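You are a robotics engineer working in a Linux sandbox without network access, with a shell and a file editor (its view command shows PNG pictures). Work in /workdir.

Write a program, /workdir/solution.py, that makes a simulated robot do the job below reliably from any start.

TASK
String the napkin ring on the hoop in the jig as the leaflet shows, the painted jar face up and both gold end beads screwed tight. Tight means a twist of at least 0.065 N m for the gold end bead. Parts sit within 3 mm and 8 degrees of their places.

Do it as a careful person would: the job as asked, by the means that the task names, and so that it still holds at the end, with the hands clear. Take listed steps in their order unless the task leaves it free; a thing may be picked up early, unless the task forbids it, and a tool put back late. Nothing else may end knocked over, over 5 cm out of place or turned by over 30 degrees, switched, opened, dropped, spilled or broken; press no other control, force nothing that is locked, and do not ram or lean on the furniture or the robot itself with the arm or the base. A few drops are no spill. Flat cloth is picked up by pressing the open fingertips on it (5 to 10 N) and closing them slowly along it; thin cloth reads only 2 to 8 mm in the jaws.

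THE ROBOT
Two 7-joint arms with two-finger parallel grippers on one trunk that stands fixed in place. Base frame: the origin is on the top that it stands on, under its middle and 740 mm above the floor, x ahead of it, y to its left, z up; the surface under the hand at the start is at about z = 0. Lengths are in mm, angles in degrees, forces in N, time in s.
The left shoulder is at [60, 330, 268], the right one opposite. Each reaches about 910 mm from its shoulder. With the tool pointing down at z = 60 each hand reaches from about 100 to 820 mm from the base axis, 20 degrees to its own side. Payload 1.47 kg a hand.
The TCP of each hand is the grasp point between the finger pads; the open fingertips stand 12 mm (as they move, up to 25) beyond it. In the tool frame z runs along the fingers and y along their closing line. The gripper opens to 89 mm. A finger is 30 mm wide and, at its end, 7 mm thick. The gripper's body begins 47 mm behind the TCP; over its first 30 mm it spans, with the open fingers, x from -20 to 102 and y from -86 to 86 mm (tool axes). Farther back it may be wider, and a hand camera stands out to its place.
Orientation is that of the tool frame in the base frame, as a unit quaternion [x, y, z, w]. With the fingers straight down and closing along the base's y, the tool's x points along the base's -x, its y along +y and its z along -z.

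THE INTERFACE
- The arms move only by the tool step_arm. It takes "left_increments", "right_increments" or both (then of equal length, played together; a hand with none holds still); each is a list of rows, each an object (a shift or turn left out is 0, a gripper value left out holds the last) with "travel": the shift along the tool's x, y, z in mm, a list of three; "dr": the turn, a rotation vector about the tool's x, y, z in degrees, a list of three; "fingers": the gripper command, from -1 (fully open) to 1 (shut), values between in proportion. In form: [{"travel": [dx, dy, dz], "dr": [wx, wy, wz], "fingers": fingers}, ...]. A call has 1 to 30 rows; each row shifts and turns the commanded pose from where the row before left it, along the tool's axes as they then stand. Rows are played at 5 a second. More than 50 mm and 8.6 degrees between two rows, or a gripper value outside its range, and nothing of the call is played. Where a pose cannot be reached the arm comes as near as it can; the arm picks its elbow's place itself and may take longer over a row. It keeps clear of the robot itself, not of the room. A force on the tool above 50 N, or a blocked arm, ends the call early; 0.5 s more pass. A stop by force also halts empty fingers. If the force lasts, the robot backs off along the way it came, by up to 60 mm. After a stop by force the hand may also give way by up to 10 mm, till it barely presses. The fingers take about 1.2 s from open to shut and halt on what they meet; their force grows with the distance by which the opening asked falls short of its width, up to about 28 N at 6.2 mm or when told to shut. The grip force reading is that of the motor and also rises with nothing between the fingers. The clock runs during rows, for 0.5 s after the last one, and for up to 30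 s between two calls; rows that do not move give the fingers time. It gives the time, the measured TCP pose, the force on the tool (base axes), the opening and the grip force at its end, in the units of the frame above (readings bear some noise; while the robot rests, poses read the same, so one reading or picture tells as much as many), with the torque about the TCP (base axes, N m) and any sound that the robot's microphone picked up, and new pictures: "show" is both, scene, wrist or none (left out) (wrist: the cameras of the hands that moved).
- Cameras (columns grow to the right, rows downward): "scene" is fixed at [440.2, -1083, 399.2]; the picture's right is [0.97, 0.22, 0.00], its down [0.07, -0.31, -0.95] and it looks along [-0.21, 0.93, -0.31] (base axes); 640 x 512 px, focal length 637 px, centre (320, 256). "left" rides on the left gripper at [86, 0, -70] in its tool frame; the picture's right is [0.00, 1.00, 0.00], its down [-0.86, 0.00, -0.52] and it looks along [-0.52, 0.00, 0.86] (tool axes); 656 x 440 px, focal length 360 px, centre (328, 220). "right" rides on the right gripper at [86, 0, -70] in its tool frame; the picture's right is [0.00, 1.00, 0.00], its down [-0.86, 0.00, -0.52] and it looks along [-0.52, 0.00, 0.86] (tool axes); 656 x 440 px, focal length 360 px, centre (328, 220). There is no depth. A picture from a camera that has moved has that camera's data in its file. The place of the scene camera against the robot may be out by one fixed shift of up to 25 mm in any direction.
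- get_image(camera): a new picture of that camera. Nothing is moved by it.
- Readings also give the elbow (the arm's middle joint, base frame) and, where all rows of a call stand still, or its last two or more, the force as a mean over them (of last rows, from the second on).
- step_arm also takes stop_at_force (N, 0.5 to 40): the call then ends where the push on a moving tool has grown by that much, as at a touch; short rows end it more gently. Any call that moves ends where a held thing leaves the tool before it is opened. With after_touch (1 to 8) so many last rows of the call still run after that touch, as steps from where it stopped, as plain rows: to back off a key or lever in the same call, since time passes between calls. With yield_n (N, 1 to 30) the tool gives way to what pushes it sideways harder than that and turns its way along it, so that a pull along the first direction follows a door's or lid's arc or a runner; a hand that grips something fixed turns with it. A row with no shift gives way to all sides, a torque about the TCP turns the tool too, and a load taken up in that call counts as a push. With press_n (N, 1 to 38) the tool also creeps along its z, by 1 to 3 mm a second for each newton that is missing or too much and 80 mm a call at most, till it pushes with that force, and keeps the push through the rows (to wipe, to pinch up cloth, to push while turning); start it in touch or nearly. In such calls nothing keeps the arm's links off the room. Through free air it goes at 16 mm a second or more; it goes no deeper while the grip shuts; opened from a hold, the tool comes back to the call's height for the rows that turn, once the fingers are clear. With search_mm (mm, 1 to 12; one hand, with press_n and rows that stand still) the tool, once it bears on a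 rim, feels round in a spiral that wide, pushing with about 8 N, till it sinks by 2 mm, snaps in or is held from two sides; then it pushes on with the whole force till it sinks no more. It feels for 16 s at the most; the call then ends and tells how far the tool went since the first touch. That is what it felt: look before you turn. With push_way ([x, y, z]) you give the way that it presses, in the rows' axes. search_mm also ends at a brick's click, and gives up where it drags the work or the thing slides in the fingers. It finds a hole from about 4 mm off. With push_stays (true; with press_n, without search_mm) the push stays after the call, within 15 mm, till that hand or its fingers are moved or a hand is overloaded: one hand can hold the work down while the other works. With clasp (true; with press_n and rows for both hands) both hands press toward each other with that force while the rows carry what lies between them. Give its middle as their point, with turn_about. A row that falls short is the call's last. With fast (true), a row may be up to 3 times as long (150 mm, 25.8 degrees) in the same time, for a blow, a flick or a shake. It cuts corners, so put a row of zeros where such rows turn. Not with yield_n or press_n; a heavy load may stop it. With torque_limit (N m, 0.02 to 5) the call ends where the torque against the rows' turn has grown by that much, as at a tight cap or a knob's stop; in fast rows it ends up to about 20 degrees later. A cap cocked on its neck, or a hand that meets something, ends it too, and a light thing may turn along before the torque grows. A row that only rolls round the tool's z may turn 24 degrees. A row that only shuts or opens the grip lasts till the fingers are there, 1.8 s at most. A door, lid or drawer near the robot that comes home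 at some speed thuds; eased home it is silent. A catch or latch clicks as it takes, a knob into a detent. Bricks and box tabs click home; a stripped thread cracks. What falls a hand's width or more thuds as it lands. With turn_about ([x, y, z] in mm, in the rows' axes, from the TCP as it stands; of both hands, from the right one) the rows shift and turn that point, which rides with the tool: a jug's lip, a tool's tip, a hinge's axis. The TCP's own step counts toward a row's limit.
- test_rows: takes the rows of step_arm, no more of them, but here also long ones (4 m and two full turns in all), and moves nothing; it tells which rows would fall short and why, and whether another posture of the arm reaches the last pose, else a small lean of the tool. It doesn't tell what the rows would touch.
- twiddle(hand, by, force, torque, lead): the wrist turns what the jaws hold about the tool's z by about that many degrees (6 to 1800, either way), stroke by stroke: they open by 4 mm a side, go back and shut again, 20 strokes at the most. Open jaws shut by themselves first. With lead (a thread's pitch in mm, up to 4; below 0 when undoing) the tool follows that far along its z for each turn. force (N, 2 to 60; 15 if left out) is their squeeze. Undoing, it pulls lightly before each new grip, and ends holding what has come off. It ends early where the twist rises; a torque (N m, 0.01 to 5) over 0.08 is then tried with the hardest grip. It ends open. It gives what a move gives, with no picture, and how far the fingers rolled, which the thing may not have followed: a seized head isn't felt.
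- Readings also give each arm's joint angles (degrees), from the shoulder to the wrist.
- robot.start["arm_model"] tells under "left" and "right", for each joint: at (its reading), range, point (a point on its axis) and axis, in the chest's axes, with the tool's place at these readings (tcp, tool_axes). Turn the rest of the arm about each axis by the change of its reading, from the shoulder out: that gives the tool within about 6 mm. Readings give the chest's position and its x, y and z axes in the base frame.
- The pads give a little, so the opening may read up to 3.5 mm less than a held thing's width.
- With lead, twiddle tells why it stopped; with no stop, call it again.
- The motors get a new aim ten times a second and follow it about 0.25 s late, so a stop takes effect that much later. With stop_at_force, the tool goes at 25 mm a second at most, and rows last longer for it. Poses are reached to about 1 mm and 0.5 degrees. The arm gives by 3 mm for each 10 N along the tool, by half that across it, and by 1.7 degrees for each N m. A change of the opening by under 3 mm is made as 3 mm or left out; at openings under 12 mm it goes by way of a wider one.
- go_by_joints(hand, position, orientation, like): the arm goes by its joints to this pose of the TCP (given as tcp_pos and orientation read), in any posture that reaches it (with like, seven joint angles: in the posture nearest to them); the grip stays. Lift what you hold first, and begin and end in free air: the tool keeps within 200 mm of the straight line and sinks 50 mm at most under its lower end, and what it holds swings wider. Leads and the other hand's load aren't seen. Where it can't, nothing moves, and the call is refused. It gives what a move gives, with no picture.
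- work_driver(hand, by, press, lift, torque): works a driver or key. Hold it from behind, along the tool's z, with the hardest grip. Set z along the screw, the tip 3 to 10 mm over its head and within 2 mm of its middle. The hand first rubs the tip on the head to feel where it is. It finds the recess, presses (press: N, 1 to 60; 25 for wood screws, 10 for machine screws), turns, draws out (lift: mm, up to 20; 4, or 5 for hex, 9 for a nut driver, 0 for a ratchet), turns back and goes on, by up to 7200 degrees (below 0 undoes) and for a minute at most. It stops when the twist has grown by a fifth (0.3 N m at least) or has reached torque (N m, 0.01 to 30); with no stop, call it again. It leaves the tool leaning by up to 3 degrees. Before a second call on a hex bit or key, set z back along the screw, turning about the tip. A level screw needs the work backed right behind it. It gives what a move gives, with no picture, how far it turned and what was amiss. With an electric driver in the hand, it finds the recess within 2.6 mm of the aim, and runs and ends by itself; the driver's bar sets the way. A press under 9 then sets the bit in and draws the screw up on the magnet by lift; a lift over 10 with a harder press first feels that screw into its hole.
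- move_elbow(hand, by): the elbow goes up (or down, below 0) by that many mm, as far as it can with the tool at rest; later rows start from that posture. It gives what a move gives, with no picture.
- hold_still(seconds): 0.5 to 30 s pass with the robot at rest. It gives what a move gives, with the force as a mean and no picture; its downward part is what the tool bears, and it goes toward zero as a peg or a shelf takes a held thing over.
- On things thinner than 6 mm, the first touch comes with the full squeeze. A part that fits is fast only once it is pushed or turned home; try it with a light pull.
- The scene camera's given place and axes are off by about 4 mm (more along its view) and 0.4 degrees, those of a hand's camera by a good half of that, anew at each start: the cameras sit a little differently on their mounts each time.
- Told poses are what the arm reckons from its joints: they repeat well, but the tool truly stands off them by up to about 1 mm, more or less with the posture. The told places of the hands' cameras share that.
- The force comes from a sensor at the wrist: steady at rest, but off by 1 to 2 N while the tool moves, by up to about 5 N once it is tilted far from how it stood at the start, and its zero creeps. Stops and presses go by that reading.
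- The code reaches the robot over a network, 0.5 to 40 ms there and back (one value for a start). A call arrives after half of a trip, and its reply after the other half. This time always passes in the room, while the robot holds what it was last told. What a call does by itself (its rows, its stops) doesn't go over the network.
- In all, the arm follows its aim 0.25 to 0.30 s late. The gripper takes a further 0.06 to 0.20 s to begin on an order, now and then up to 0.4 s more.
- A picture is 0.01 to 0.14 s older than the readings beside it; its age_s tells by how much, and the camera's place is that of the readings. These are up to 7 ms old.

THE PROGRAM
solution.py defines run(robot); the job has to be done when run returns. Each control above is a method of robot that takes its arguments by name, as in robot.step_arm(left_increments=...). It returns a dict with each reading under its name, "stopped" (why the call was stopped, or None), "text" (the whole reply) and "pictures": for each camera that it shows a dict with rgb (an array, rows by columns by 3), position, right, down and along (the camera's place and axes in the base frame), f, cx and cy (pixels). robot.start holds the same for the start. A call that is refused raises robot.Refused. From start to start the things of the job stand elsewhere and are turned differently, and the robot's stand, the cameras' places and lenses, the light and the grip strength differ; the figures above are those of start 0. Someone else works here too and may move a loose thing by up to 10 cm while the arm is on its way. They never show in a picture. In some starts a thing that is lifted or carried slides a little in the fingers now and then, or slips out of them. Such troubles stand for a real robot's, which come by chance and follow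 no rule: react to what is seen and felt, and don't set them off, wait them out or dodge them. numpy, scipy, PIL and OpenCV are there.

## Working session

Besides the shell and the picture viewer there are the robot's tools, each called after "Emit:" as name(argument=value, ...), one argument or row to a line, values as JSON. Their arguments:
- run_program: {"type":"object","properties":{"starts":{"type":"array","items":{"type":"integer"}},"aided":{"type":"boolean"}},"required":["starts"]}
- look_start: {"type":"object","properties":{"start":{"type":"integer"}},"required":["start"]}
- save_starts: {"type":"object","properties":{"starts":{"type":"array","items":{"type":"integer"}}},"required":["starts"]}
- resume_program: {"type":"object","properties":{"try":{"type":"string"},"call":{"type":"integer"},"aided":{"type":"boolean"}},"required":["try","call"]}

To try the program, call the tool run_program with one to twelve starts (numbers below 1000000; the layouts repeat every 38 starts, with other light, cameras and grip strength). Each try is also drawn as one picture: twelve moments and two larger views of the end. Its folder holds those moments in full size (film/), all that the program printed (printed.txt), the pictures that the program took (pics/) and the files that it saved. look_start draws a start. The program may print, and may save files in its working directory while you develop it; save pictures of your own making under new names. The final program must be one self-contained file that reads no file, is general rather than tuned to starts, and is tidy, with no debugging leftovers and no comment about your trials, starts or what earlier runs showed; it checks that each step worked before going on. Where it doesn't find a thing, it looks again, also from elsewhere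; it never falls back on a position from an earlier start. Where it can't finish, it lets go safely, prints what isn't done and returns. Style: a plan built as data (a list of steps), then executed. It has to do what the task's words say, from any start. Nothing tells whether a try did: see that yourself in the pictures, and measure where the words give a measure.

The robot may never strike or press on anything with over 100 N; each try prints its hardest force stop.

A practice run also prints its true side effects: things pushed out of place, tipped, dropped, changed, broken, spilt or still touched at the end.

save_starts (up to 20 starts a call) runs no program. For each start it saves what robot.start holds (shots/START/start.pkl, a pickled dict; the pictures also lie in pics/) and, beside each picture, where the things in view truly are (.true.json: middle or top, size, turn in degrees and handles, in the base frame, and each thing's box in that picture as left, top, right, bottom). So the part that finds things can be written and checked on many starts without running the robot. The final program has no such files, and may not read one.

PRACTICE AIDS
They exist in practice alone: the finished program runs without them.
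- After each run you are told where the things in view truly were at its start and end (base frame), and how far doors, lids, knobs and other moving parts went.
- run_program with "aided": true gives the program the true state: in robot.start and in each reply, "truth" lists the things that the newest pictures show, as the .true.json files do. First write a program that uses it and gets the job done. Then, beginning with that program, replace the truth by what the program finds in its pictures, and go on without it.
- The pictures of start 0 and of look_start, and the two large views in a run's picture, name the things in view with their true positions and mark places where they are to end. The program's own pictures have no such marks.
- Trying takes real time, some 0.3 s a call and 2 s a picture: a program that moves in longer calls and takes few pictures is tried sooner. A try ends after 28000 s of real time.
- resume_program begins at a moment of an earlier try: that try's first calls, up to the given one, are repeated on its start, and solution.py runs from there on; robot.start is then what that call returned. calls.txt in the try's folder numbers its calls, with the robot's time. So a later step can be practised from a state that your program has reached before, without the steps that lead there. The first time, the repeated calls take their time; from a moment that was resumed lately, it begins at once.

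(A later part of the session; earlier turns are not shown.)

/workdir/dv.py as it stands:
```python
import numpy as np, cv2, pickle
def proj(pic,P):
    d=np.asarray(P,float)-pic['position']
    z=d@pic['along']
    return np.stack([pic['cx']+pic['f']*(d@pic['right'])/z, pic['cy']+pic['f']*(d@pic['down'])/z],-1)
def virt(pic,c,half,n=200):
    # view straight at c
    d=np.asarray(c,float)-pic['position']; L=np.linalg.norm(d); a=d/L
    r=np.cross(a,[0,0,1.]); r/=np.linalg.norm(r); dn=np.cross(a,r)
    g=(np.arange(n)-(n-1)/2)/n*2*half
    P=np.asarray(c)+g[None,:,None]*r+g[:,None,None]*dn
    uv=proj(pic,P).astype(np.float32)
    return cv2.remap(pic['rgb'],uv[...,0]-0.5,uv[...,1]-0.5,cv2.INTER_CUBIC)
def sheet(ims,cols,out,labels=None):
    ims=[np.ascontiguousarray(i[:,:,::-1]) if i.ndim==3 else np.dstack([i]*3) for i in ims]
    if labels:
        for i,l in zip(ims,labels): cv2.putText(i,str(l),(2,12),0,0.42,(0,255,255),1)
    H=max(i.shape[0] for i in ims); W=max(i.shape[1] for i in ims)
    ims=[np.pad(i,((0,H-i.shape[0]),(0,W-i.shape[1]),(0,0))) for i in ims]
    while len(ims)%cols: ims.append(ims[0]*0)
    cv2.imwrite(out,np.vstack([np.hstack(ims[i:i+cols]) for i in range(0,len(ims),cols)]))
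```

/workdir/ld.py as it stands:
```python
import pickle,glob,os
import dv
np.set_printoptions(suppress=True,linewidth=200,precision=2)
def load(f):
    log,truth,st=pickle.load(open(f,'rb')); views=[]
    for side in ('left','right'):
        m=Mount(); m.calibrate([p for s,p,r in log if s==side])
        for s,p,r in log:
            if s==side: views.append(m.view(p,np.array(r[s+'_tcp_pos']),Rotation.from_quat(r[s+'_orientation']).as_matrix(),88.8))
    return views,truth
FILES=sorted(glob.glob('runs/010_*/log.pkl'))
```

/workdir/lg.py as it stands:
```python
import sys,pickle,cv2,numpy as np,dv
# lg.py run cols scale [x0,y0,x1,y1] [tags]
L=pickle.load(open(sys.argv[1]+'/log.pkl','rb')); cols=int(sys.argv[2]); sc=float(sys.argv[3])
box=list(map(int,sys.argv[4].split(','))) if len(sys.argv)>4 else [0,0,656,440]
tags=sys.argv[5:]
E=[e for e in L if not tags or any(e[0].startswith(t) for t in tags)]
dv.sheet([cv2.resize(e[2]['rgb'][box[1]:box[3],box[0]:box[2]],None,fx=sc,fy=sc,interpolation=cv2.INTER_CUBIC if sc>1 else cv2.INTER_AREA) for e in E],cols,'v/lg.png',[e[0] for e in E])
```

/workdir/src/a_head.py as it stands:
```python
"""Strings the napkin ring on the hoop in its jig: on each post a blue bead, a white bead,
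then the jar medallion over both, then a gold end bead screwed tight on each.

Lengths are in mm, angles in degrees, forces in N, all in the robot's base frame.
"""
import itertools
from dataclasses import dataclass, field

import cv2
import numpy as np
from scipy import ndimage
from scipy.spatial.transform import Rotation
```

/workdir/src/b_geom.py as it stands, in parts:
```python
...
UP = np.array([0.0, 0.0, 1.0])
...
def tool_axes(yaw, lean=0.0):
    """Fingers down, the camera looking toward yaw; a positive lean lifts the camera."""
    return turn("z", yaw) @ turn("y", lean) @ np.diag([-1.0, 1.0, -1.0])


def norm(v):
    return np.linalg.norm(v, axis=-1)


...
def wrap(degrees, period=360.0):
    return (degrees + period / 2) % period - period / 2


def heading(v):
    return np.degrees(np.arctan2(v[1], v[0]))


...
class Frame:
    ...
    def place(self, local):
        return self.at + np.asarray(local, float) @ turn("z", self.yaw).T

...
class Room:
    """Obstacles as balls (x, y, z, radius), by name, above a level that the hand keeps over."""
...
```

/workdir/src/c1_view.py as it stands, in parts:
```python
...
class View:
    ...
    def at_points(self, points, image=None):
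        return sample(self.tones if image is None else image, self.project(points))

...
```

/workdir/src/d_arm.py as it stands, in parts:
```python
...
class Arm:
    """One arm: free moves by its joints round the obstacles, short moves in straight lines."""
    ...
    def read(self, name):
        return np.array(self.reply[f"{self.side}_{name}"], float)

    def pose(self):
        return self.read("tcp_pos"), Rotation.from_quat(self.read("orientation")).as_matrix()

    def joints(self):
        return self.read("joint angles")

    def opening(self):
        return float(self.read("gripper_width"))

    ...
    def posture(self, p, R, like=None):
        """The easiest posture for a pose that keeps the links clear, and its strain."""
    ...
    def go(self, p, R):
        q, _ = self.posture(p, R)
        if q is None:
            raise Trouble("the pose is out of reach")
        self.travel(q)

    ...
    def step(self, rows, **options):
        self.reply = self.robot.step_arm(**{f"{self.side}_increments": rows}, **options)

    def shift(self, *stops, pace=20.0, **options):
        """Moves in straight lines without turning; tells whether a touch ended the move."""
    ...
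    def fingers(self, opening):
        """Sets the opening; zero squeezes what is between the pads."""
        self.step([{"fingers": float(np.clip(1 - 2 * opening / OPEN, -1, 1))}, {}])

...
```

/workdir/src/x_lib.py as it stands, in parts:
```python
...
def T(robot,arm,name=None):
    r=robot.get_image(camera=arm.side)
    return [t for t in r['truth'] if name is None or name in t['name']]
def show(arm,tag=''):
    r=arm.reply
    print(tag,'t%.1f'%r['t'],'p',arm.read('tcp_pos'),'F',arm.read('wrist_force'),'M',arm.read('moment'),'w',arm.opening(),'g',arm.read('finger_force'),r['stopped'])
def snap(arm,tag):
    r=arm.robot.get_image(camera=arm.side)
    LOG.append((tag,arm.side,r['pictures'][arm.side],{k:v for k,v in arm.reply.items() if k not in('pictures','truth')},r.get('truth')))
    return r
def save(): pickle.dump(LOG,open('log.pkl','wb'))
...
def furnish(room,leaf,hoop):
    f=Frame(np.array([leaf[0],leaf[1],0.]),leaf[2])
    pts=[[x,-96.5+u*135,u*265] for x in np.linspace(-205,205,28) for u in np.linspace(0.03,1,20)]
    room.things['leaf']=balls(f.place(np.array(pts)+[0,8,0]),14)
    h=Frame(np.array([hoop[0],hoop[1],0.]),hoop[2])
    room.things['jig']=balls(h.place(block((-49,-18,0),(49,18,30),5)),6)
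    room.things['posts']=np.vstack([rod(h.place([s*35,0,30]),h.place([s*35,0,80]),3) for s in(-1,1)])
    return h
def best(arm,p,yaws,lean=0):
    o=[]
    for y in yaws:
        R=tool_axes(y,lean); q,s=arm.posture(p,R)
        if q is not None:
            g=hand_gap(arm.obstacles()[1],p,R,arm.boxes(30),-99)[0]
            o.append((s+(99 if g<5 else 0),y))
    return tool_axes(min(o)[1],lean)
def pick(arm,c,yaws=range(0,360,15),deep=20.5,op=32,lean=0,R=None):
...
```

```bash
cd /workdir; grep -v '^left_\|^chest\|^right_\(j\|e\|o\)' runs/012_start2/printed.txt | head -50 | cut -c1-330; tail -22 runs/012_start2/calls.txt | cut -c1-150; python3 lg.py runs/012_start2 4 1.2 178,150,478,440 med gold tw
```

```text
down t16.9 p [206.2  11.8  28.2] F [0.  0.1 0.1] M [-0.02  0.01  0.01] w 32.0 g 0.0 None
shut t18.4 p [206.2  11.8  28.2] F [0.1 0.1 0.2] M [-0.01  0.02  0.  ] w 17.2 g 27.9 None
up t20.9 p [205.7  11.7 119.1] F [-0.1  0.2  0.1] M [-0.04  0.    0.  ] w 17.2 g 27.7 None
seat t29.6 p [430.3 -79.9  66.3] F [-0.2  0.   0.6] M [-0.02  0.    0.  ] w 17.2 g 27.2 stopped in row 14 (right hand): the force on the tool changed by as much as was asked; the commanded pose now lies on the row's line, as far along as the tool got
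    [('white', [270.0, -167.0, 22.0], 1.0, 0), ('blue ', [320.0, -166.0, 22.0], 1.0, 0), ('blue ', [430.0, -79.0, 46.0], -8.0, 0), ('white', [625.0, 52.0, 8.0], 2.0, 0), ('brass', [465.0, -80.0, 46.0], 0.0, 0)]
down t36.9 p [ 320.3 -166.3   42.6] F [-0.1  0.1  0.1] M [-0.02 -0.01  0.  ] w 30.4 g 0.0 None
shut t38.5 p [ 320.3 -166.3   42.6] F [-0.2  0.1  0.2] M [-0.02 -0.03  0.  ] w 16.8 g 27.7 None
up t40.9 p [ 319.8 -166.   133.2] F [-0.2  0.  -0.1] M [ 0.01 -0.03 -0.01] w 16.8 g 27.6 None
seat t50.2 p [500.5 -79.9  66.1] F [-0.3  0.2  0.6] M [-0.02  0.01  0.01] w 16.8 g 27.9 stopped in row 14 (right hand): the force on the tool changed by as much as was asked; the commanded pose now lies on the row's line, as far along as the tool got
    [('white', [270.0, -167.0, 22.0], 1.0, 0), ('blue ', [501.0, -79.0, 46.0], 164.0, 0), ('blue ', [430.0, -79.0, 46.0], -8.0, 0), ('white', [625.0, 52.0, 8.0], 2.0, 0), ('brass', [465.0, -80.0, 46.0], 0.0, 0)]
down t61.4 p [ 270.1 -167.2   42.2] F [-0.2 -0.1  0.1] M [ 0.01 -0.02  0.  ] w 32.8 g 0.1 None
shut t62.9 p [ 270.1 -167.2   42.2] F [-0.3 -0.1  0.2] M [ 0.01 -0.03  0.  ] w 16.4 g 27.9 None
up t65.4 p [ 269.8 -167.1  133. ] F [-0.2  0.   0. ] M [-0.01 -0.03 -0.01] w 16.4 g 27.8 None
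seat t71.1 p [429.8 -80.2  82.4] F [-0.1 -0.2  0.8] M [ 0.   -0.01  0.  ] w 16.4 g 28.4 stopped in row 10 (right hand): the force on the tool changed by as much as was asked; the commanded pose now lies on the row's line, as far along as the tool got
    [('white', [430.0, -80.0, 63.0], -66.0, 4), ('blue ', [501.0, -79.0, 46.0], 164.0, 0), ('blue ', [431.0, -79.0, 46.0], -8.0, 0), ('white', [625.0, 52.0, 8.0], 2.0, 0), ('brass', [465.0, -80.0, 46.0], 0.0, 0)]
down t80.6 p [625.3  52.2  28.9] F [-0.1 -0.1  0.2] M [ 0.01 -0.03  0.  ] w 30.4 g 0.1 None
shut t82.1 p [624.8  51.7  28.7] F [-0.2 -0.2  0.7] M [ 0.   -0.02  0.  ] w 16.4 g 27.7 None
up t84.6 p [625.1  52.2 118.3] F [-0.1 -0.5 -0.5] M [ 0.07  0.   -0.01] w 16.4 g 27.7 None
seat t90.3 p [500.1 -80.2  83.1] F [-0.3 -0.1  0.8] M [ 0.03  0.01 -0.01] w 16.4 g 27.6 stopped in row 10 (right hand): the force on the tool changed by as much as was asked; the commanded pose now lies on the row's line, as far along as the tool got
    [('white', [430.0, -80.0, 63.0], -66.0, 4), ('blue ', [501.0, -79.0, 46.0], 164.0, 0), ('blue ', [431.0, -79.0, 46.0], -8.0, 0), ('white', [500.0, -80.0, 63.0], -23.0, 0), ('brass', [465.0, -80.0, 46.0], 0.0, 0)]
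down t100.0 p [ 551.  -149.9   38.1] F [-0.1  0.   0.2] M [ 0.01 -0.01  0.01] w 74.4 g 0.1 None
shut t102.0 p [ 551.1 -149.8   38.3] F [-0.1 -0.1  0.3] M [0.02 0.   0.01] w 57.6 g 26.9 None
up t104.5 p [ 550.8 -150.3  128.2] F [-0.2 -0.1  0.2] M [ 0.02 -0.02  0.  ] w 57.6 g 27.3 None
    [('jar m', [551.0, -150.0, 112.0], 13.0, 0)]
    [('jar m', [465.0, -80.0, 89.0], 0.0, 0)]
seat t109.7 p [465.4 -79.8  89.1] F [-0.1  0.   1. ] M [ 0.01 -0.01 -0.01] w 57.6 g 27.2 stopped in row 11 (right hand): the force on the tool changed by as much as was asked; the commanded pose now lies on the row's line, as far along as the tool got
    [('jar m', [466.0, -79.0, 73.0], 0.0, 0), ('brass', [465.0, -80.0, 46.0], 0.0, 0)]
    [('jar m', [466.0, -79.0, 73.0], 0.0, 0), ('brass', [465.0, -80.0, 46.0], 0.0, 0)]
down t118.8 p [525.   13.1  27.8] F [-0.1  0.   0.2] M [-0.02 -0.01  0.  ] w 26.0 g 0.0 None
shut t120.2 p [525.   13.1  27.8] F [-0.1  0.1  0.2] M [-0.03 -0.01  0.  ] w 0.0 g 22.4 None
up t122.8 p [525.   12.6 118.1] F [ 0.  -0.2  0.1] M [ 0.    0.   -0.01] w 0.0 g 22.6 None
    [('gold ', [441.0, 1.0, 6.0], -109.0, 0), ('gold ', [530.0, -244.0, 14.0], 129.0, 0)]
    [('gold ', [441.0, 1.0, 6.0], -109.0, 0), ('gold ', [530.0, -244.0, 14.0], 129.0, 0)]
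seat t130.1 p [430.2 -79.8 104.6] F [ 0.1 -0.3  0.8] M [ 0.03  0.03 -0.01] w 0.0 g 22.3 stopped in row 8 (right hand): the force on the tool changed by as much as was asked; the commanded pose now lies on the row's line, as far along as the tool got
    [('gold ', [441.0, 1.0, 6.0], -109.0, 0), ('gold ', [530.0, -244.0, 14.0], 129.0, 0), ('brass', [465.0, -80.0, 46.0], 0.0, 0)]
t: 132.1
right_tcp_pos: [430.1, -79.8, 104.6]
right_wrist_force: [-0.1, -0.2, 0.4]
right_mean force: [0.1, -0.21, 0.51]
right_moment: [0.02, 0.02, -0.01]
right_gripper_width: 0.0
right_finger_force: 22.7
fingers rolled: 0.0
strokes: 0
stopped: the jaws are shut, and hold nothing
 t132.1 p [430.1 -79.8 104.6] F [-0.1 -0.2  0.4] M [ 0.02  0.02 -0.01] w 0.0 g 22.7 the jaws are shut, and hold nothing
    [('gold ', [441.0, 1.0, 6.0], -109.0, 0), ('gold ', [530.0, -244.0, 14.0], 129.0, 0), ('brass', [465.0, -80.0, 46.0], 0.0, 0)]
t: 134.2
 t134.2 p [430.1 -79.8 104.6] F [ 0.  -0.2  0.4] M [ 0.02  0.03 -0.01] w 0.0 g 23.0 the jaws are shut, and hold nothing
    [('gold ', [441.0, 1.0, 6.0], -109.0, 0), ('gold ', [530.0, -244.0, 14.0], 129.0, 0), ('brass', [465.0, -80.0, 46.0], 0.0, 0)]
80 118.8 s step_arm
81 120.2 s step_arm
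82 121.3 s step_arm
83 122.8 s step_arm
84 122.8 s get_image
85 126.8 s go_by_joints
86 128.0 s step_arm
87 128.0 s get_image
88 130.1 s step_arm
89 130.1 s get_image
90 132.1 s twiddle
91 132.1 s get_image
92 134.2 s twiddle
93 134.2 s get_image
94 136.3 s twiddle
95 136.3 s get_image
96 138.3 s twiddle
97 138.3 s get_image
98 140.4 s twiddle
99 140.4 s get_image
100 142.4 s twiddle
101 142.4 s get_image
```

View /workdir/v/lg.png

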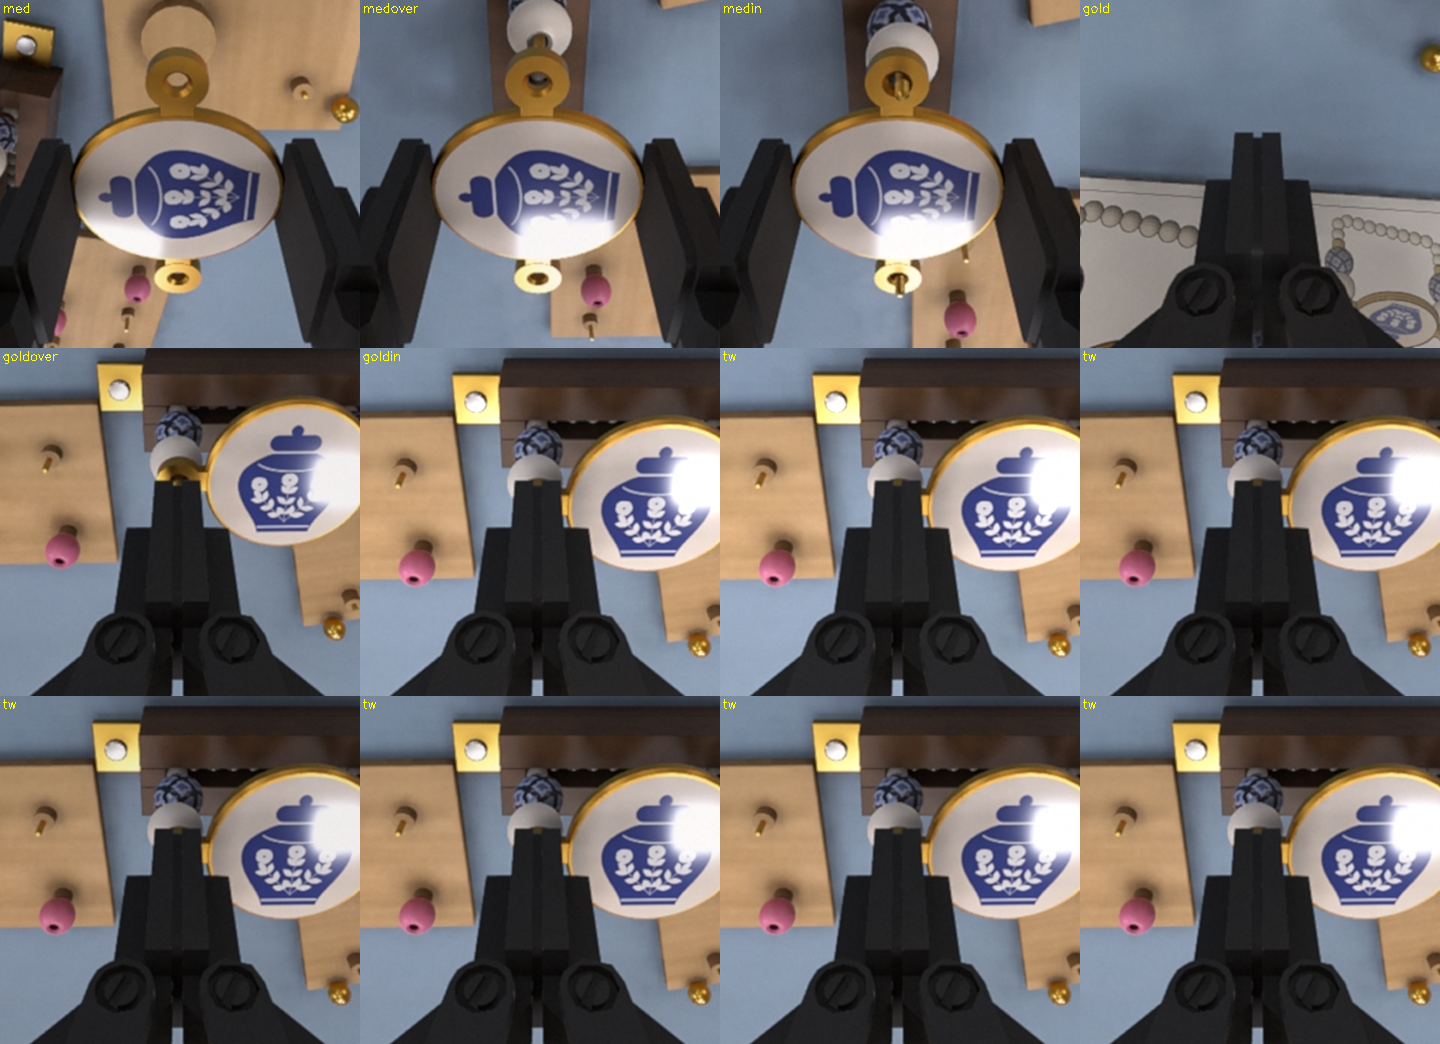

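```bash
cd /workdir; sed -n 68,82p runs/012_start2/calls.txt; cat >> src/x_lib.py <<'E'
def tr(r,*names): print('   ',[(t['name'][:5],t['centre'],t['yaw'],t['tilt']) for t in r['truth'] if any(n in t['name'] for n in names)])
def txt(arm):
    print('   |',' '.join(l for l in arm.reply['text'].split('\n') if not l.startswith(('left_','right_','chest'))))
def resumed(robot):
    room=Room()
    L,Rr=Arm(robot,'left',room),Arm(robot,'right',room); L.other,Rr.other=Rr,L
    for arm,s in ((L,1),(Rr,-1)):
        q,_=arm.posture(arm.kinematics.shoulder*[1,1,0]+[220,s*250,350],tool_axes(-s*150))
        arm.rest_posture=q; arm.parked=norm(arm.joints()-q)<3
    return room,L,Rr
E
cat > src/x1.py <<'E'
def run(robot):
    print(list(robot.start.keys()))
    room,L,A=resumed(robot)
    h=furnish(room,(560,213,10),(465,-80,0))
    try:
        A.go(np.array([480,-10,120.]),tool_axes(90,20))
        c=[t for t in T(robot,A,'gold') if t['centre'][1]>-100][0]['centre']; print(c)
        pick(A,(c[0],c[1],6.5),deep=21.3,op=26); tr(snap(A,'gold'),'gold')
        tip=h.place([-35,0.3,81]); R=best(A,tip+30*UP,(90,-90))
        A.go(tip+(21.3+6.5+25)*UP,R); A.shift(tip+(21.3+6.5+6)*UP,pace=8); tr(snap(A,'goldover'),'gold')
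        A.shift(tip+(21.3+6.5-10)*UP,pace=2,stop_at_force=3); show(A,'seat'); tr(snap(A,'goldin'),'gold','hoop')
        for i in range(4):
            A.reply=robot.twiddle(hand='right',by=360,force=20,torque=0.08,lead=1.0); txt(A); show(A); tr(snap(A,'tw'),'gold','hoop')
    finally: save()
E
cat src/a_head.py src/b_geom.py src/c1_view.py src/d_arm.py src/x_lib.py src/x1.py > solution.py
```

```text
68 104.5 s get_image
69 105.9 s go_by_joints
70 107.1 s step_arm
71 107.1 s get_image
72 109.7 s step_arm
73 109.8 s get_image
74 111.1 s step_arm
75 112.4 s step_arm
76 112.4 s get_image
77 114.8 s go_by_joints
78 116.6 s step_arm
79 117.7 s step_arm
80 118.8 s step_arm
81 120.2 s step_arm
82 121.3 s step_arm
```

Emit:
resume_program(
  try="012_start2",
  call=75,
  aided=true,
)

```text
start 2: the program ran to its end; ended at 224 s after 24 calls; force stops 0; side effects: none; picture: runs/013_start2/film.png
truly, at the start (base frame, mm): white bead middle [270.0, -167.0, 22.0], turned 1.0 degrees; blue bead middle [320.0, -166.0, 22.0], turned 1.0 degrees; blue bead middle [206.0, 12.0, 8.0], turned -143.0 degrees; white bead middle [625.0, 52.0, 8.0], turned 2.0 degrees; jar medallion middle [551.0, -150.0, 22.0], turned 13.0 degrees; gold end bead middle [525.0, 13.0, 6.0], turned -110.0 degrees; gold end bead middle [530.0, -244.0, 14.0], turned 129.0 degrees; brass hoop middle [465.0, -80.0, 46.0], turned 0.0 degrees; napkin ring leaflet middle [560.0, 213.0, 133.0], turned 10.0 degrees; pink bead middle [319.0, -114.0, 22.0], turned 1.0 degrees; pink bead middle [370.0, -165.0, 22.0], turned 1.0 degrees; medallion board middle [558.0, -176.0, 10.0], turned 13.0 degrees; bead board middle [320.0, -140.0, 12.0], turned 1.0 degrees
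truly, at the end (base frame, mm): white bead middle [430.0, -79.0, 63.0], turned -66.0 degrees; blue bead middle [501.0, -79.0, 46.0], turned 164.0 degrees; blue bead middle [431.0, -79.0, 46.0], turned -8.0 degrees; white bead middle [500.0, -80.0, 63.0], turned -24.0 degrees; jar medallion middle [465.0, -79.0, 73.0], turned 0.0 degrees; gold end bead middle [430.0, -80.0, 81.0], turned 64.0 degrees; gold end bead middle [530.0, -244.0, 14.0], turned 129.0 degrees; brass hoop middle [465.0, -80.0, 46.0], turned 0.0 degrees; pink bead middle [370.0, -165.0, 22.0], turned 1.0 degrees; pink bead middle [319.0, -114.0, 22.0], turned 1.0 degrees; bead board middle [320.0, -140.0, 12.0], turned 1.0 degrees; medallion board middle [558.0, -176.0, 10.0], turned 13.0 degrees; napkin ring leaflet middle [560.0, 213.0, 133.0], turned 10.0 degrees
eft_moment', 'left_gripper_width', 'left_finger_force', 'left_joint angles', 'left_elbow', 'right_tcp_pos', 'right_orientation', 'right_wrist_force', 'right_moment', 'right_gripper_width', 'right_finger_force', 'right_joint angles', 'right_elbow', "right joints allow a turn about the tool's z of", 'chest position', 'chest axes', 'truth', 'pictures', 'arm_model']
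[525.0, 13.0, 6.0]
down t121.4 p [525.2  12.7  28.1] F [0.1 0.  0.3] M [ 0.    0.02 -0.01] w 26.0 g 0.0 None
shut t122.9 p [525.3  12.7  28.1] F [ 0.1 -0.1  0.1] M [ 0.02  0.04 -0.01] w 13.7 g 27.7 None
up t125.4 p [524.6  12.9 117.2] F [ 0.  -0.1  0.3] M [0.01 0.02 0.01] w 13.7 g 27.8 None
    [('gold ', [525.0, 13.0, 96.0], -110.0, 0), ('gold ', [530.0, -244.0, 14.0], 129.0, 0)]
    [('gold ', [430.0, -79.0, 93.0], 55.0, 0), ('gold ', [530.0, -244.0, 14.0], 129.0, 0)]
seat t132.7 p [429.8 -79.4 104.5] F [ 0.  -0.1  0.7] M [0.01 0.07 0.  ] w 13.7 g 28.1 stopped in row 8 (right hand): the force on the tool changed by as much as was asked; the commanded pose now lies on the row's line, as far along as the tool got
    [('gold ', [430.0, -79.0, 83.0], 55.0, 1), ('gold ', [530.0, -244.0, 14.0], 129.0, 0), ('brass', [465.0, -79.0, 46.0], 0.0, 1)]
   | t: 151.3 fingers rolled: 360.0 strokes: 3
 t151.3 p [429.6 -80.3 104.2] F [ 0.1 -0.2  0.2] M [0.01 0.02 0.  ] w 21.2 g 0.1 None
    [('gold ', [430.0, -80.0, 82.0], 66.0, 0), ('gold ', [530.0, -244.0, 14.0], 129.0, 0), ('brass', [465.0, -80.0, 46.0], 0.0, 0)]
   | t: 178.1 fingers rolled: 360.0 strokes: 3
 t178.1 p [429.3 -80.4 103. ] F [-0.1 -0.2  0.3] M [ 0.03  0.   -0.01] w 21.2 g 0.1 None
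    [('gold ', [430.0, -80.0, 82.0], 67.0, 0), ('gold ', [530.0, -244.0, 14.0], 129.0, 0), ('brass', [465.0, -80.0, 46.0], 0.0, 0)]
   | t: 212.8 fingers rolled: 326.0 strokes: 4 stopped: the twist at the wrist rose to the torque asked for
 t212.8 p [430.3 -80.8 101.6] F [ 0.  -0.5  0.4] M [0.06 0.02 0.  ] w 20.4 g 0.1 the twist at the wrist rose to the torque asked for
    [('gold ', [430.0, -80.0, 81.0], 71.0, 0), ('gold ', [530.0, -244.0, 14.0], 129.0, 0), ('brass', [465.0, -80.0, 46.0], 0.0, 0)]
   | t: 224.5 fingers rolled: 2.0 strokes: 2 stopped: the twist at the wrist rose to the torque asked for
 t224.5 p [430.4 -80.9 101.5] F [-0.1 -0.5  0.5] M [ 0.07  0.   -0.01] w 21.2 g 0.0 the twist at the wrist rose to the torque asked for
    [('gold ', [430.0, -80.0, 81.0], 64.0, 0), ('gold ', [530.0, -244.0, 14.0], 129.0, 0), ('brass', [465.0, -80.0, 46.0], 0.0, 0)]
```

```bash
cd /workdir; tail -12 runs/013_start2/calls.txt; cat > src/x1.py <<'E'
def run(robot):
    room,L,A=resumed(robot)
    print(robot.start["right joints allow a turn about the tool's z of"])
    try:
        A.fingers(0); show(A)
        def yaw(): 
            t=T(robot,A); return [(x['centre'],x['yaw']) for x in t if 'gold' in x['name'] and x['centre'][2]>50 or 'hoop' in x['name']]
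        for i in range(28):
            A.step([{'dr':[0,0,1.0 if i<16 else 3]},{},{}]); R=A.pose()[1]
            print(i,'%.1f'%heading(R[:,0]),A.read('moment')[2],A.read('wrist_force'),yaw() if i%2 else '',A.reply.get('sound'))
            if 'sound' in A.reply['text']: txt(A)
    finally: save()
E
cat src/a_head.py src/b_geom.py src/c1_view.py src/d_arm.py src/x_lib.py src/x1.py > solution.py
```

```text
88 130.6 s step_arm
89 130.7 s get_image
90 132.7 s step_arm
91 132.7 s get_image
92 151.3 s twiddle
93 151.3 s get_image
94 178.1 s twiddle
95 178.1 s get_image
96 212.8 s twiddle
97 212.8 s get_image
98 224.5 s twiddle
99 224.5 s get_image
```

Emit:
resume_program(
  try="013_start2",
  call=96,
  aided=true,
)

```text
start 2: the program crashed; ended at 213 s after 0 calls; force stops 0; side effects: none; picture: runs/014_start2/film.png
truly, at the start (base frame, mm): white bead middle [270.0, -167.0, 22.0], turned 1.0 degrees; blue bead middle [320.0, -166.0, 22.0], turned 1.0 degrees; blue bead middle [206.0, 12.0, 8.0], turned -143.0 degrees; white bead middle [625.0, 52.0, 8.0], turned 2.0 degrees; jar medallion middle [551.0, -150.0, 22.0], turned 13.0 degrees; gold end bead middle [525.0, 13.0, 6.0], turned -110.0 degrees; gold end bead middle [530.0, -244.0, 14.0], turned 129.0 degrees; brass hoop middle [465.0, -80.0, 46.0], turned 0.0 degrees; napkin ring leaflet middle [560.0, 213.0, 133.0], turned 10.0 degrees; pink bead middle [319.0, -114.0, 22.0], turned 1.0 degrees; pink bead middle [370.0, -165.0, 22.0], turned 1.0 degrees; medallion board middle [558.0, -176.0, 10.0], turned 13.0 degrees; bead board middle [320.0, -140.0, 12.0], turned 1.0 degrees
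truly, at the end (base frame, mm): white bead middle [430.0, -79.0, 63.0], turned -66.0 degrees; blue bead middle [501.0, -79.0, 46.0], turned 164.0 degrees; blue bead middle [431.0, -79.0, 46.0], turned -8.0 degrees; white bead middle [500.0, -80.0, 63.0], turned -24.0 degrees; jar medallion middle [465.0, -79.0, 73.0], turned 0.0 degrees; gold end bead middle [430.0, -80.0, 81.0], turned 71.0 degrees; gold end bead middle [530.0, -244.0, 14.0], turned 129.0 degrees; brass hoop middle [465.0, -80.0, 46.0], turned 0.0 degrees; pink bead middle [370.0, -165.0, 22.0], turned 1.0 degrees; pink bead middle [319.0, -114.0, 22.0], turned 1.0 degrees; bead board middle [320.0, -140.0, 12.0], turned 1.0 degrees; medallion board middle [558.0, -176.0, 10.0], turned 13.0 degrees; napkin ring leaflet middle [560.0, 213.0, 133.0], turned 10.0 degrees
Traceback (most recent call last):
  File "solution.py", line 623, in run
    print(robot.start["right joints allow a turn about the tool's z of"])
          ~~~~~~~~~~~^^^^^^^^^^^^^^^^^^^^^^^^^^^^^^^^^^^^^^^^^^^^^^^^^^^
KeyError: "right joints allow a turn about the tool's z of"
```

```bash
cd /workdir; sed -i '/joints allow/d' src/x1.py; cat src/a_head.py src/b_geom.py src/c1_view.py src/d_arm.py src/x_lib.py src/x1.py > solution.py
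```

```text
(no output)
```

Emit:
resume_program(
  try="013_start2",
  call=96,
  aided=true,
)

```text
start 2: the program ran to its end; ended at 246 s after 43 calls; force stops 0; side effects: ring end0 is still touched; picture: runs/015_start2/film.png
truly, at the start (base frame, mm): white bead middle [270.0, -167.0, 22.0], turned 1.0 degrees; blue bead middle [320.0, -166.0, 22.0], turned 1.0 degrees; blue bead middle [206.0, 12.0, 8.0], turned -143.0 degrees; white bead middle [625.0, 52.0, 8.0], turned 2.0 degrees; jar medallion middle [551.0, -150.0, 22.0], turned 13.0 degrees; gold end bead middle [525.0, 13.0, 6.0], turned -110.0 degrees; gold end bead middle [530.0, -244.0, 14.0], turned 129.0 degrees; brass hoop middle [465.0, -80.0, 46.0], turned 0.0 degrees; napkin ring leaflet middle [560.0, 213.0, 133.0], turned 10.0 degrees; pink bead middle [319.0, -114.0, 22.0], turned 1.0 degrees; pink bead middle [370.0, -165.0, 22.0], turned 1.0 degrees; medallion board middle [558.0, -176.0, 10.0], turned 13.0 degrees; bead board middle [320.0, -140.0, 12.0], turned 1.0 degrees
truly, at the end (base frame, mm): white bead middle [430.0, -79.0, 63.0], turned -68.0 degrees; blue bead middle [501.0, -79.0, 46.0], turned 162.0 degrees; blue bead middle [431.0, -79.0, 46.0], turned -9.0 degrees; white bead middle [500.0, -81.0, 62.0], turned -24.0 degrees; jar medallion middle [466.0, -80.0, 73.0], turned -2.0 degrees; gold end bead middle [430.0, -80.0, 81.0], turned 22.0 degrees; gold end bead middle [530.0, -244.0, 14.0], turned 129.0 degrees; brass hoop middle [465.0, -80.0, 46.0], turned 0.0 degrees; pink bead middle [370.0, -165.0, 22.0], turned 1.0 degrees; pink bead middle [319.0, -114.0, 22.0], turned 1.0 degrees; bead board middle [320.0, -140.0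, 12.0], turned 1.0 degrees; medallion board middle [558.0, -176.0, 10.0], turned 13.0 degrees; napkin ring leaflet middle [560.0, 213.0, 133.0], turned 10.0 degrees
 t214.1 p [430.4 -80.7 101.4] F [ 0.  -0.5  0.5] M [ 0.06  0.02 -0.01] w 12.7 g 27.8 None
0 -42.8 0.03 [-0.1 -0.2  0.4]  None
1 -43.8 0.04 [-0.3 -0.5  0.7] [([430.0, -80.0, 81.0], 69.0), ([465.0, -80.0, 46.0], 0.0)] None
2 -44.7 0.04 [-0.2 -0.5  0.6]  None
3 -45.6 0.04 [-0.1 -0.4  0.7] [([430.0, -80.0, 81.0], 67.0), ([465.0, -80.0, 46.0], 0.0)] None
4 -46.7 0.05 [-0.2 -0.5  0.4]  None
5 -47.6 0.04 [-0.2 -0.6  0.4] [([430.0, -80.0, 81.0], 65.0), ([465.0, -80.0, 46.0], 0.0)] None
6 -48.7 0.05 [-0.3 -0.3  0.6]  None
7 -49.9 0.06 [-0.1 -0.5  0.6] [([430.0, -80.0, 81.0], 63.0), ([465.0, -80.0, 46.0], 0.0)] None
8 -50.8 0.04 [ 0.  -0.3  0.6]  None
9 -51.8 0.04 [-0.2 -0.5  0.5] [([430.0, -80.0, 81.0], 62.0), ([465.0, -80.0, 46.0], 0.0)] None
10 -52.7 0.06 [-0.1 -0.5  0.5]  None
11 -53.6 0.04 [-0.2 -0.4  0.6] [([430.0, -80.0, 81.0], 60.0), ([465.0, -80.0, 46.0], 0.0)] None
12 -54.8 0.06 [-0.1 -0.4  0.6]  None
13 -55.7 0.04 [-0.1 -0.4  0.6] [([430.0, -80.0, 81.0], 58.0), ([465.0, -80.0, 46.0], 0.0)] None
14 -56.6 0.04 [ 0.  -0.5  0.4]  None
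15 -57.6 0.05 [-0.1 -0.4  0.6] [([430.0, -80.0, 81.0], 56.0), ([465.0, -80.0, 46.0], 0.0)] None
16 -60.7 0.03 [-0.3 -0.9  0.6]  None
17 -63.8 0.06 [ 0.  -0.7  0.5] [([430.0, -80.0, 81.0], 50.0), ([465.0, -80.0, 46.0], 0.0)] None
18 -66.6 0.05 [ 0.1 -0.5  0.6]  None
19 -69.9 0.06 [-0.1 -0.6  0.6] [([430.0, -80.0, 81.0], 44.0), ([465.0, -80.0, 46.0], 0.0)] None
20 -72.9 0.07 [-0.2 -0.6  0.7]  None
21 -75.8 0.09 [-0.1 -0.6  0.6] [([430.0, -80.0, 81.0], 39.0), ([465.0, -80.0, 46.0], 0.0)] None
22 -78.8 0.05 [-0.1 -0.5  0.6]  None
23 -81.9 0.09 [-0.1 -0.6  0.5] [([430.0, -80.0, 81.0], 33.0), ([465.0, -80.0, 46.0], 0.0)] None
24 -84.7 0.09 [ 0.1 -0.5  0.5]  None
25 -87.7 0.06 [ 0.1 -0.5  0.4] [([430.0, -80.0, 81.0], 28.0), ([465.0, -80.0, 46.0], 0.0)] None
26 -90.5 0.08 [ 0.  -0.5  0.4]  None
27 -93.5 0.06 [ 0.2 -0.5  0.6] [([430.0, -80.0, 81.0], 22.0), ([465.0, -80.0, 46.0], 0.0)] None
```

```bash
cd /workdir; cat > src/x1.py <<'E'
def run(robot):
    room,L,A=resumed(robot)
    def mz(n=8):
        v=[]
        for i in range(n):
            A.step([{}]); v.append(A.read('moment')[2])
        return np.mean(v),np.std(v)
    def yaw(): 
        t=T(robot,A); return [(x['centre'],x['yaw']) for x in t if 'gold' in x['name'] and x['centre'][2]>50 or 'hoop' in x['name']]
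    try:
        print(A.joints(), 'zero',mz(16))
        A.reply=robot.hold_still(seconds=2); print(A.reply['text'][-500:])
        A.step([{'dr':[0,0,-22]}]*4); print(A.joints())
        A.fingers(0); show(A); print('shut',mz())
        for i in range(16):
            A.step([{'dr':[0,0,4.0]}]*3); R=A.pose()[1]; txt(A) if 'sound' in A.reply['text'] or A.reply['stopped'] else 0
            print(i,'%.1f'%heading(R[:,0]),'%.3f %.3f'%mz(),A.read('wrist_force'),A.opening(),yaw() if i%2 else '')
    finally: save()
E
cat src/a_head.py src/b_geom.py src/c1_view.py src/d_arm.py src/x_lib.py src/x1.py > solution.py
```

```text
(no output)
```

Emit:
resume_program(
  try="013_start2",
  call=96,
  aided=true,
)

```text
start 2: the program ran to its end; ended at 348 s after 179 calls; force stops 0; side effects: ring end0 is still touched; picture: runs/016_start2/film.png
truly, at the start (base frame, mm): white bead middle [270.0, -167.0, 22.0], turned 1.0 degrees; blue bead middle [320.0, -166.0, 22.0], turned 1.0 degrees; blue bead middle [206.0, 12.0, 8.0], turned -143.0 degrees; white bead middle [625.0, 52.0, 8.0], turned 2.0 degrees; jar medallion middle [551.0, -150.0, 22.0], turned 13.0 degrees; gold end bead middle [525.0, 13.0, 6.0], turned -110.0 degrees; gold end bead middle [530.0, -244.0, 14.0], turned 129.0 degrees; brass hoop middle [465.0, -80.0, 46.0], turned 0.0 degrees; napkin ring leaflet middle [560.0, 213.0, 133.0], turned 10.0 degrees; pink bead middle [319.0, -114.0, 22.0], turned 1.0 degrees; pink bead middle [370.0, -165.0, 22.0], turned 1.0 degrees; medallion board middle [558.0, -176.0, 10.0], turned 13.0 degrees; bead board middle [320.0, -140.0, 12.0], turned 1.0 degrees
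truly, at the end (base frame, mm): white bead middle [430.0, -79.0, 63.0], turned -67.0 degrees; blue bead middle [501.0, -80.0, 46.0], turned 163.0 degrees; blue bead middle [431.0, -79.0, 47.0], turned -9.0 degrees; white bead middle [501.0, -81.0, 63.0], turned -25.0 degrees; jar medallion middle [466.0, -80.0, 73.0], turned -1.0 degrees; gold end bead middle [430.0, -80.0, 82.0], turned -3.0 degrees; gold end bead middle [530.0, -244.0, 14.0], turned 129.0 degrees; brass hoop middle [465.0, -80.0, 47.0], turned 0.0 degrees; pink bead middle [370.0, -165.0, 22.0], turned 1.0 degrees; pink bead middle [319.0, -114.0, 22.0], turned 1.0 degrees; bead board middle [320.0, -140.0, 12.0], turned 1.0 degrees; medallion board middle [558.0, -176.0, 10.0], turned 13.0 degrees; napkin ring leaflet middle [560.0, 213.0, 133.0], turned 10.0 degrees
[ 27.9   6.5   6.2 131.9  -1.8  41.7  77.4] zero (np.float64(-0.000625), np.float64(0.0042847841252506525))
, 123.4, -1.6, 84.6, -16.9]
left_elbow: [-7.9, 267.9, 551.1]
right_tcp_pos: [430.4, -80.7, 101.4]
right_orientation: [0.934, -0.358, 0.004, 0.003]
right_wrist_force: [0.1, -0.4, 0.4]
right_mean force: [0.01, -0.47, 0.46]
right_moment: [0.05, 0.03, 0.01]
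right_gripper_width: 20.4
right_finger_force: 0.0
right_joint angles: [27.9, 6.5, 6.2, 131.9, -1.8, 41.7, 77.4]
right_elbow: [132.9, -285.0, 553.3]
chest position: [0.0, -0.0, 268.0]
chest axes: [[1.0, 0.0, 0.0], [0.0, 1.0, 0.0], [0.0, 0.0, 1.0]]
[ 22.    6.5  12.2 132.1  -2.9  41.3  -9.9]
 t229.7 p [430.3 -80.6 101.2] F [ 0.  -0.1  0.5] M [0.07 0.   0.03] w 13.3 g 27.8 None
shut (np.float64(0.02), np.float64(0.0))
0 34.2 0.021 0.003 [ 0.1 -0.5  0.5] 13.3 
1 22.3 0.026 0.011 [ 0.1 -0.5  0.4] 13.3 [([430.0, -80.0, 81.0], 47.0), ([465.0, -80.0, 46.0], 0.0)]
2 10.2 0.033 0.007 [ 0.3 -0.5  0.5] 13.3 
3 -1.9 0.040 0.009 [ 0.3 -0.3  0.4] 13.3 [([430.0, -80.0, 81.0], 24.0), ([465.0, -80.0, 46.0], 0.0)]
4 -13.6 0.048 0.010 [ 0.2 -0.7  0.5] 13.3 
5 -25.5 0.050 0.010 [ 0.2 -0.6  0.2] 13.3 [([430.0, -80.0, 81.0], 2.0), ([465.0, -80.0, 46.0], 0.0)]
6 -37.6 0.036 0.007 [ 0.2 -0.6  0.3] 14.0 
7 -50.1 -0.006 0.005 [ 0.1 -1.1  0.2] 14.0 [([430.0, -80.0, 81.0], 0.0), ([465.0, -80.0, 46.0], 0.0)]
8 -62.0 -0.030 0.000 [ 0.2 -0.8  0.2] 13.3 
9 -73.4 0.049 0.013 [-0.5 -0.2  0.2] 13.3 [([430.0, -80.0, 82.0], -2.0), ([465.0, -80.0, 47.0], 0.0)]
10 -85.9 0.033 0.004 [-0.3 -0.7  0.2] 14.0 
11 -97.7 0.008 0.007 [ 0.  -0.5  0.3] 14.0 [([430.0, -80.0, 82.0], -2.0), ([465.0, -80.0, 46.0], 0.0)]
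12 -110.0 -0.042 0.004 [ 0.3 -0.5  0.2] 13.3 
13 -121.7 0.046 0.007 [ 0.2 -0.7  0.1] 13.3 [([431.0, -80.0, 82.0], -3.0), ([465.0, -80.0, 47.0], 0.0)]
14 -133.8 0.043 0.012 [-0.2 -0.5  0.4] 14.0 
15 -146.0 -0.005 0.009 [-0.4  0.   0.3] 14.0 [([430.0, -80.0, 82.0], -3.0), ([465.0, -80.0, 47.0], 0.0)]
```

```bash
cd /workdir; cat > src/x1.py <<'E'
def run(robot):
    room,L,A=resumed(robot)
    def yaw(): 
        t=T(robot,A); return [(x['centre'],x['yaw']) for x in t if 'gold' in x['name'] and x['centre'][2]>50 or 'hoop' in x['name']]
    try:
        A.step([{'dr':[0,0,-22]}]*4)
        for lim in (0.04,0.05,0.06,0.07,0.08,0.09,0.10,0.12,0.14,0.17,0.2,0.25):
            A.fingers(0); h0=heading(A.pose()[1][:,0]); m0=A.read('moment')[2]
            A.step([{'dr':[0,0,2.0]}]*30,torque_limit=lim); h1=heading(A.pose()[1][:,0])
            print(lim,'turned %.1f'%wrap(h0-h1),m0,A.read('moment')[2],A.opening(),(A.reply['stopped'] or '')[:60],yaw())
            if 'sound' in A.reply['text']: txt(A)
            A.fingers(22)
            if A.joints()[6]>60: A.step([{'dr':[0,0,-22.5]}]*4)
        snap(A,'end')
    finally: save()
E
cat src/a_head.py src/b_geom.py src/c1_view.py src/d_arm.py src/x_lib.py src/x1.py > solution.py
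```

```text
(no output)
```

Emit:
resume_program(
  try="013_start2",
  call=96,
  aided=true,
)

```text
start 2: the program ran to its end; ended at 276 s after 51 calls; force stops 0; side effects: none; picture: runs/017_start2/film.png
truly, at the start (base frame, mm): white bead middle [270.0, -167.0, 22.0], turned 1.0 degrees; blue bead middle [320.0, -166.0, 22.0], turned 1.0 degrees; blue bead middle [206.0, 12.0, 8.0], turned -143.0 degrees; white bead middle [625.0, 52.0, 8.0], turned 2.0 degrees; jar medallion middle [551.0, -150.0, 22.0], turned 13.0 degrees; gold end bead middle [525.0, 13.0, 6.0], turned -110.0 degrees; gold end bead middle [530.0, -244.0, 14.0], turned 129.0 degrees; brass hoop middle [465.0, -80.0, 46.0], turned 0.0 degrees; napkin ring leaflet middle [560.0, 213.0, 133.0], turned 10.0 degrees; pink bead middle [319.0, -114.0, 22.0], turned 1.0 degrees; pink bead middle [370.0, -165.0, 22.0], turned 1.0 degrees; medallion board middle [558.0, -176.0, 10.0], turned 13.0 degrees; bead board middle [320.0, -140.0, 12.0], turned 1.0 degrees
truly, at the end (base frame, mm): white bead middle [430.0, -79.0, 63.0], turned -67.0 degrees; blue bead middle [501.0, -79.0, 46.0], turned 163.0 degrees; white bead middle [500.0, -80.0, 63.0], turned -24.0 degrees; jar medallion middle [466.0, -80.0, 73.0], turned 0.0 degrees; gold end bead middle [430.0, -80.0, 81.0], turned -41.0 degrees; gold end bead middle [530.0, -244.0, 14.0], turned 129.0 degrees; brass hoop middle [465.0, -80.0, 46.0], turned 0.0 degrees; pink bead middle [370.0, -165.0, 22.0], turned 1.0 degrees; pink bead middle [319.0, -114.0, 22.0], turned 1.0 degrees; bead board middle [320.0, -140.0, 12.0], turned 1.0 degrees; medallion board middle [558.0, -176.0, 10.0], turned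 13.0 degrees; napkin ring leaflet middle [560.0, 213.0, 133.0], turned 10.0 degrees
0.04 turned 1.0 0.0 -0.05 12.7 stopped in row 2 (right hand): the torque grew by the amount [([430.0, -81.0, 81.0], 69.0), ([465.0, -80.0, 46.0], 0.0)]
0.05 turned 0.8 -0.02 -0.04 12.7 stopped in row 2 (right hand): the torque grew by the amount [([430.0, -81.0, 81.0], 68.0), ([465.0, -80.0, 46.0], 0.0)]
0.06 turned 1.5 0.0 -0.07 12.7 stopped in row 3 (right hand): the torque grew by the amount [([430.0, -80.0, 81.0], 66.0), ([465.0, -80.0, 46.0], 0.0)]
0.07 turned 1.7 0.0 -0.07 12.7 stopped in row 3 (right hand): the torque grew by the amount [([430.0, -80.0, 81.0], 64.0), ([465.0, -80.0, 46.0], 0.0)]
0.08 turned 1.5 -0.01 -0.02 12.7 stopped in row 3 (right hand): the torque grew by the amount [([430.0, -80.0, 81.0], 63.0), ([465.0, -80.0, 46.0], 0.0)]
0.09 turned 2.3 -0.01 -0.07 12.7 stopped in row 3 (right hand): the torque grew by the amount [([430.0, -80.0, 81.0], 61.0), ([465.0, -80.0, 46.0], 0.0)]
0.1 turned 2.8 0.0 -0.05 12.7 stopped in row 3 (right hand): the torque grew by the amount [([430.0, -80.0, 81.0], 58.0), ([465.0, -80.0, 46.0], 0.0)]
0.12 turned 10.8 -0.01 -0.01 12.7 stopped in row 6 (right hand): the torque grew by the amount [([430.0, -80.0, 81.0], 48.0), ([465.0, -80.0, 46.0], 0.0)]
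0.14 turned 11.5 -0.01 -0.04 13.3 stopped in row 8 (right hand): the torque grew by the amount [([430.0, -80.0, 81.0], 37.0), ([465.0, -80.0, 46.0], 0.0)]
0.17 turned 19.9 -0.01 -0.02 13.3 stopped in row 12 (right hand): the torque grew by the amoun [([430.0, -80.0, 81.0], 18.0), ([465.0, -80.0, 46.0], 0.0)]
0.2 turned 16.9 0.01 -0.01 13.3 stopped in row 11 (right hand): the torque grew by the amoun [([430.0, -80.0, 81.0], 1.0), ([465.0, -80.0, 46.0], 0.0)]
0.25 turned 59.8 0.01 0.0 13.7  [([430.0, -80.0, 82.0], -48.0), ([465.0, -80.0, 46.0], 0.0)]
```

```bash
cd /workdir
cat > t_ortho.py <<'E'
exec(''.join(open('src/'+f).read() for f in ('a_head.py','b_geom.py','c1_view.py'))+open('ld.py').read())
import warnings; warnings.simplefilter('ignore')
ims=[]
for f in FILES[:12:3]:
    views,truth=load(f)
    xs=np.arange(-60,960,2.);ys=np.arange(-620,620,2.)
    P=np.dstack([*np.meshgrid(xs,ys,indexing='ij'),np.full((len(xs),len(ys)),8.)])
    S=np.array([np.where(np.isnan(v.at_points(P)),np.nan,v.at_points(P,v.rgb)) for v in views])
    n=(~np.isnan(S[...,0])).sum(0)
    im=np.nan_to_num(np.nanmedian(S,0)).astype(np.uint8)
    ims.append(im[::-1,::-1])
dv.sheet(ims,2,'v/o.png')
E
python3 t_ortho.py
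```

```text
(no output)
```

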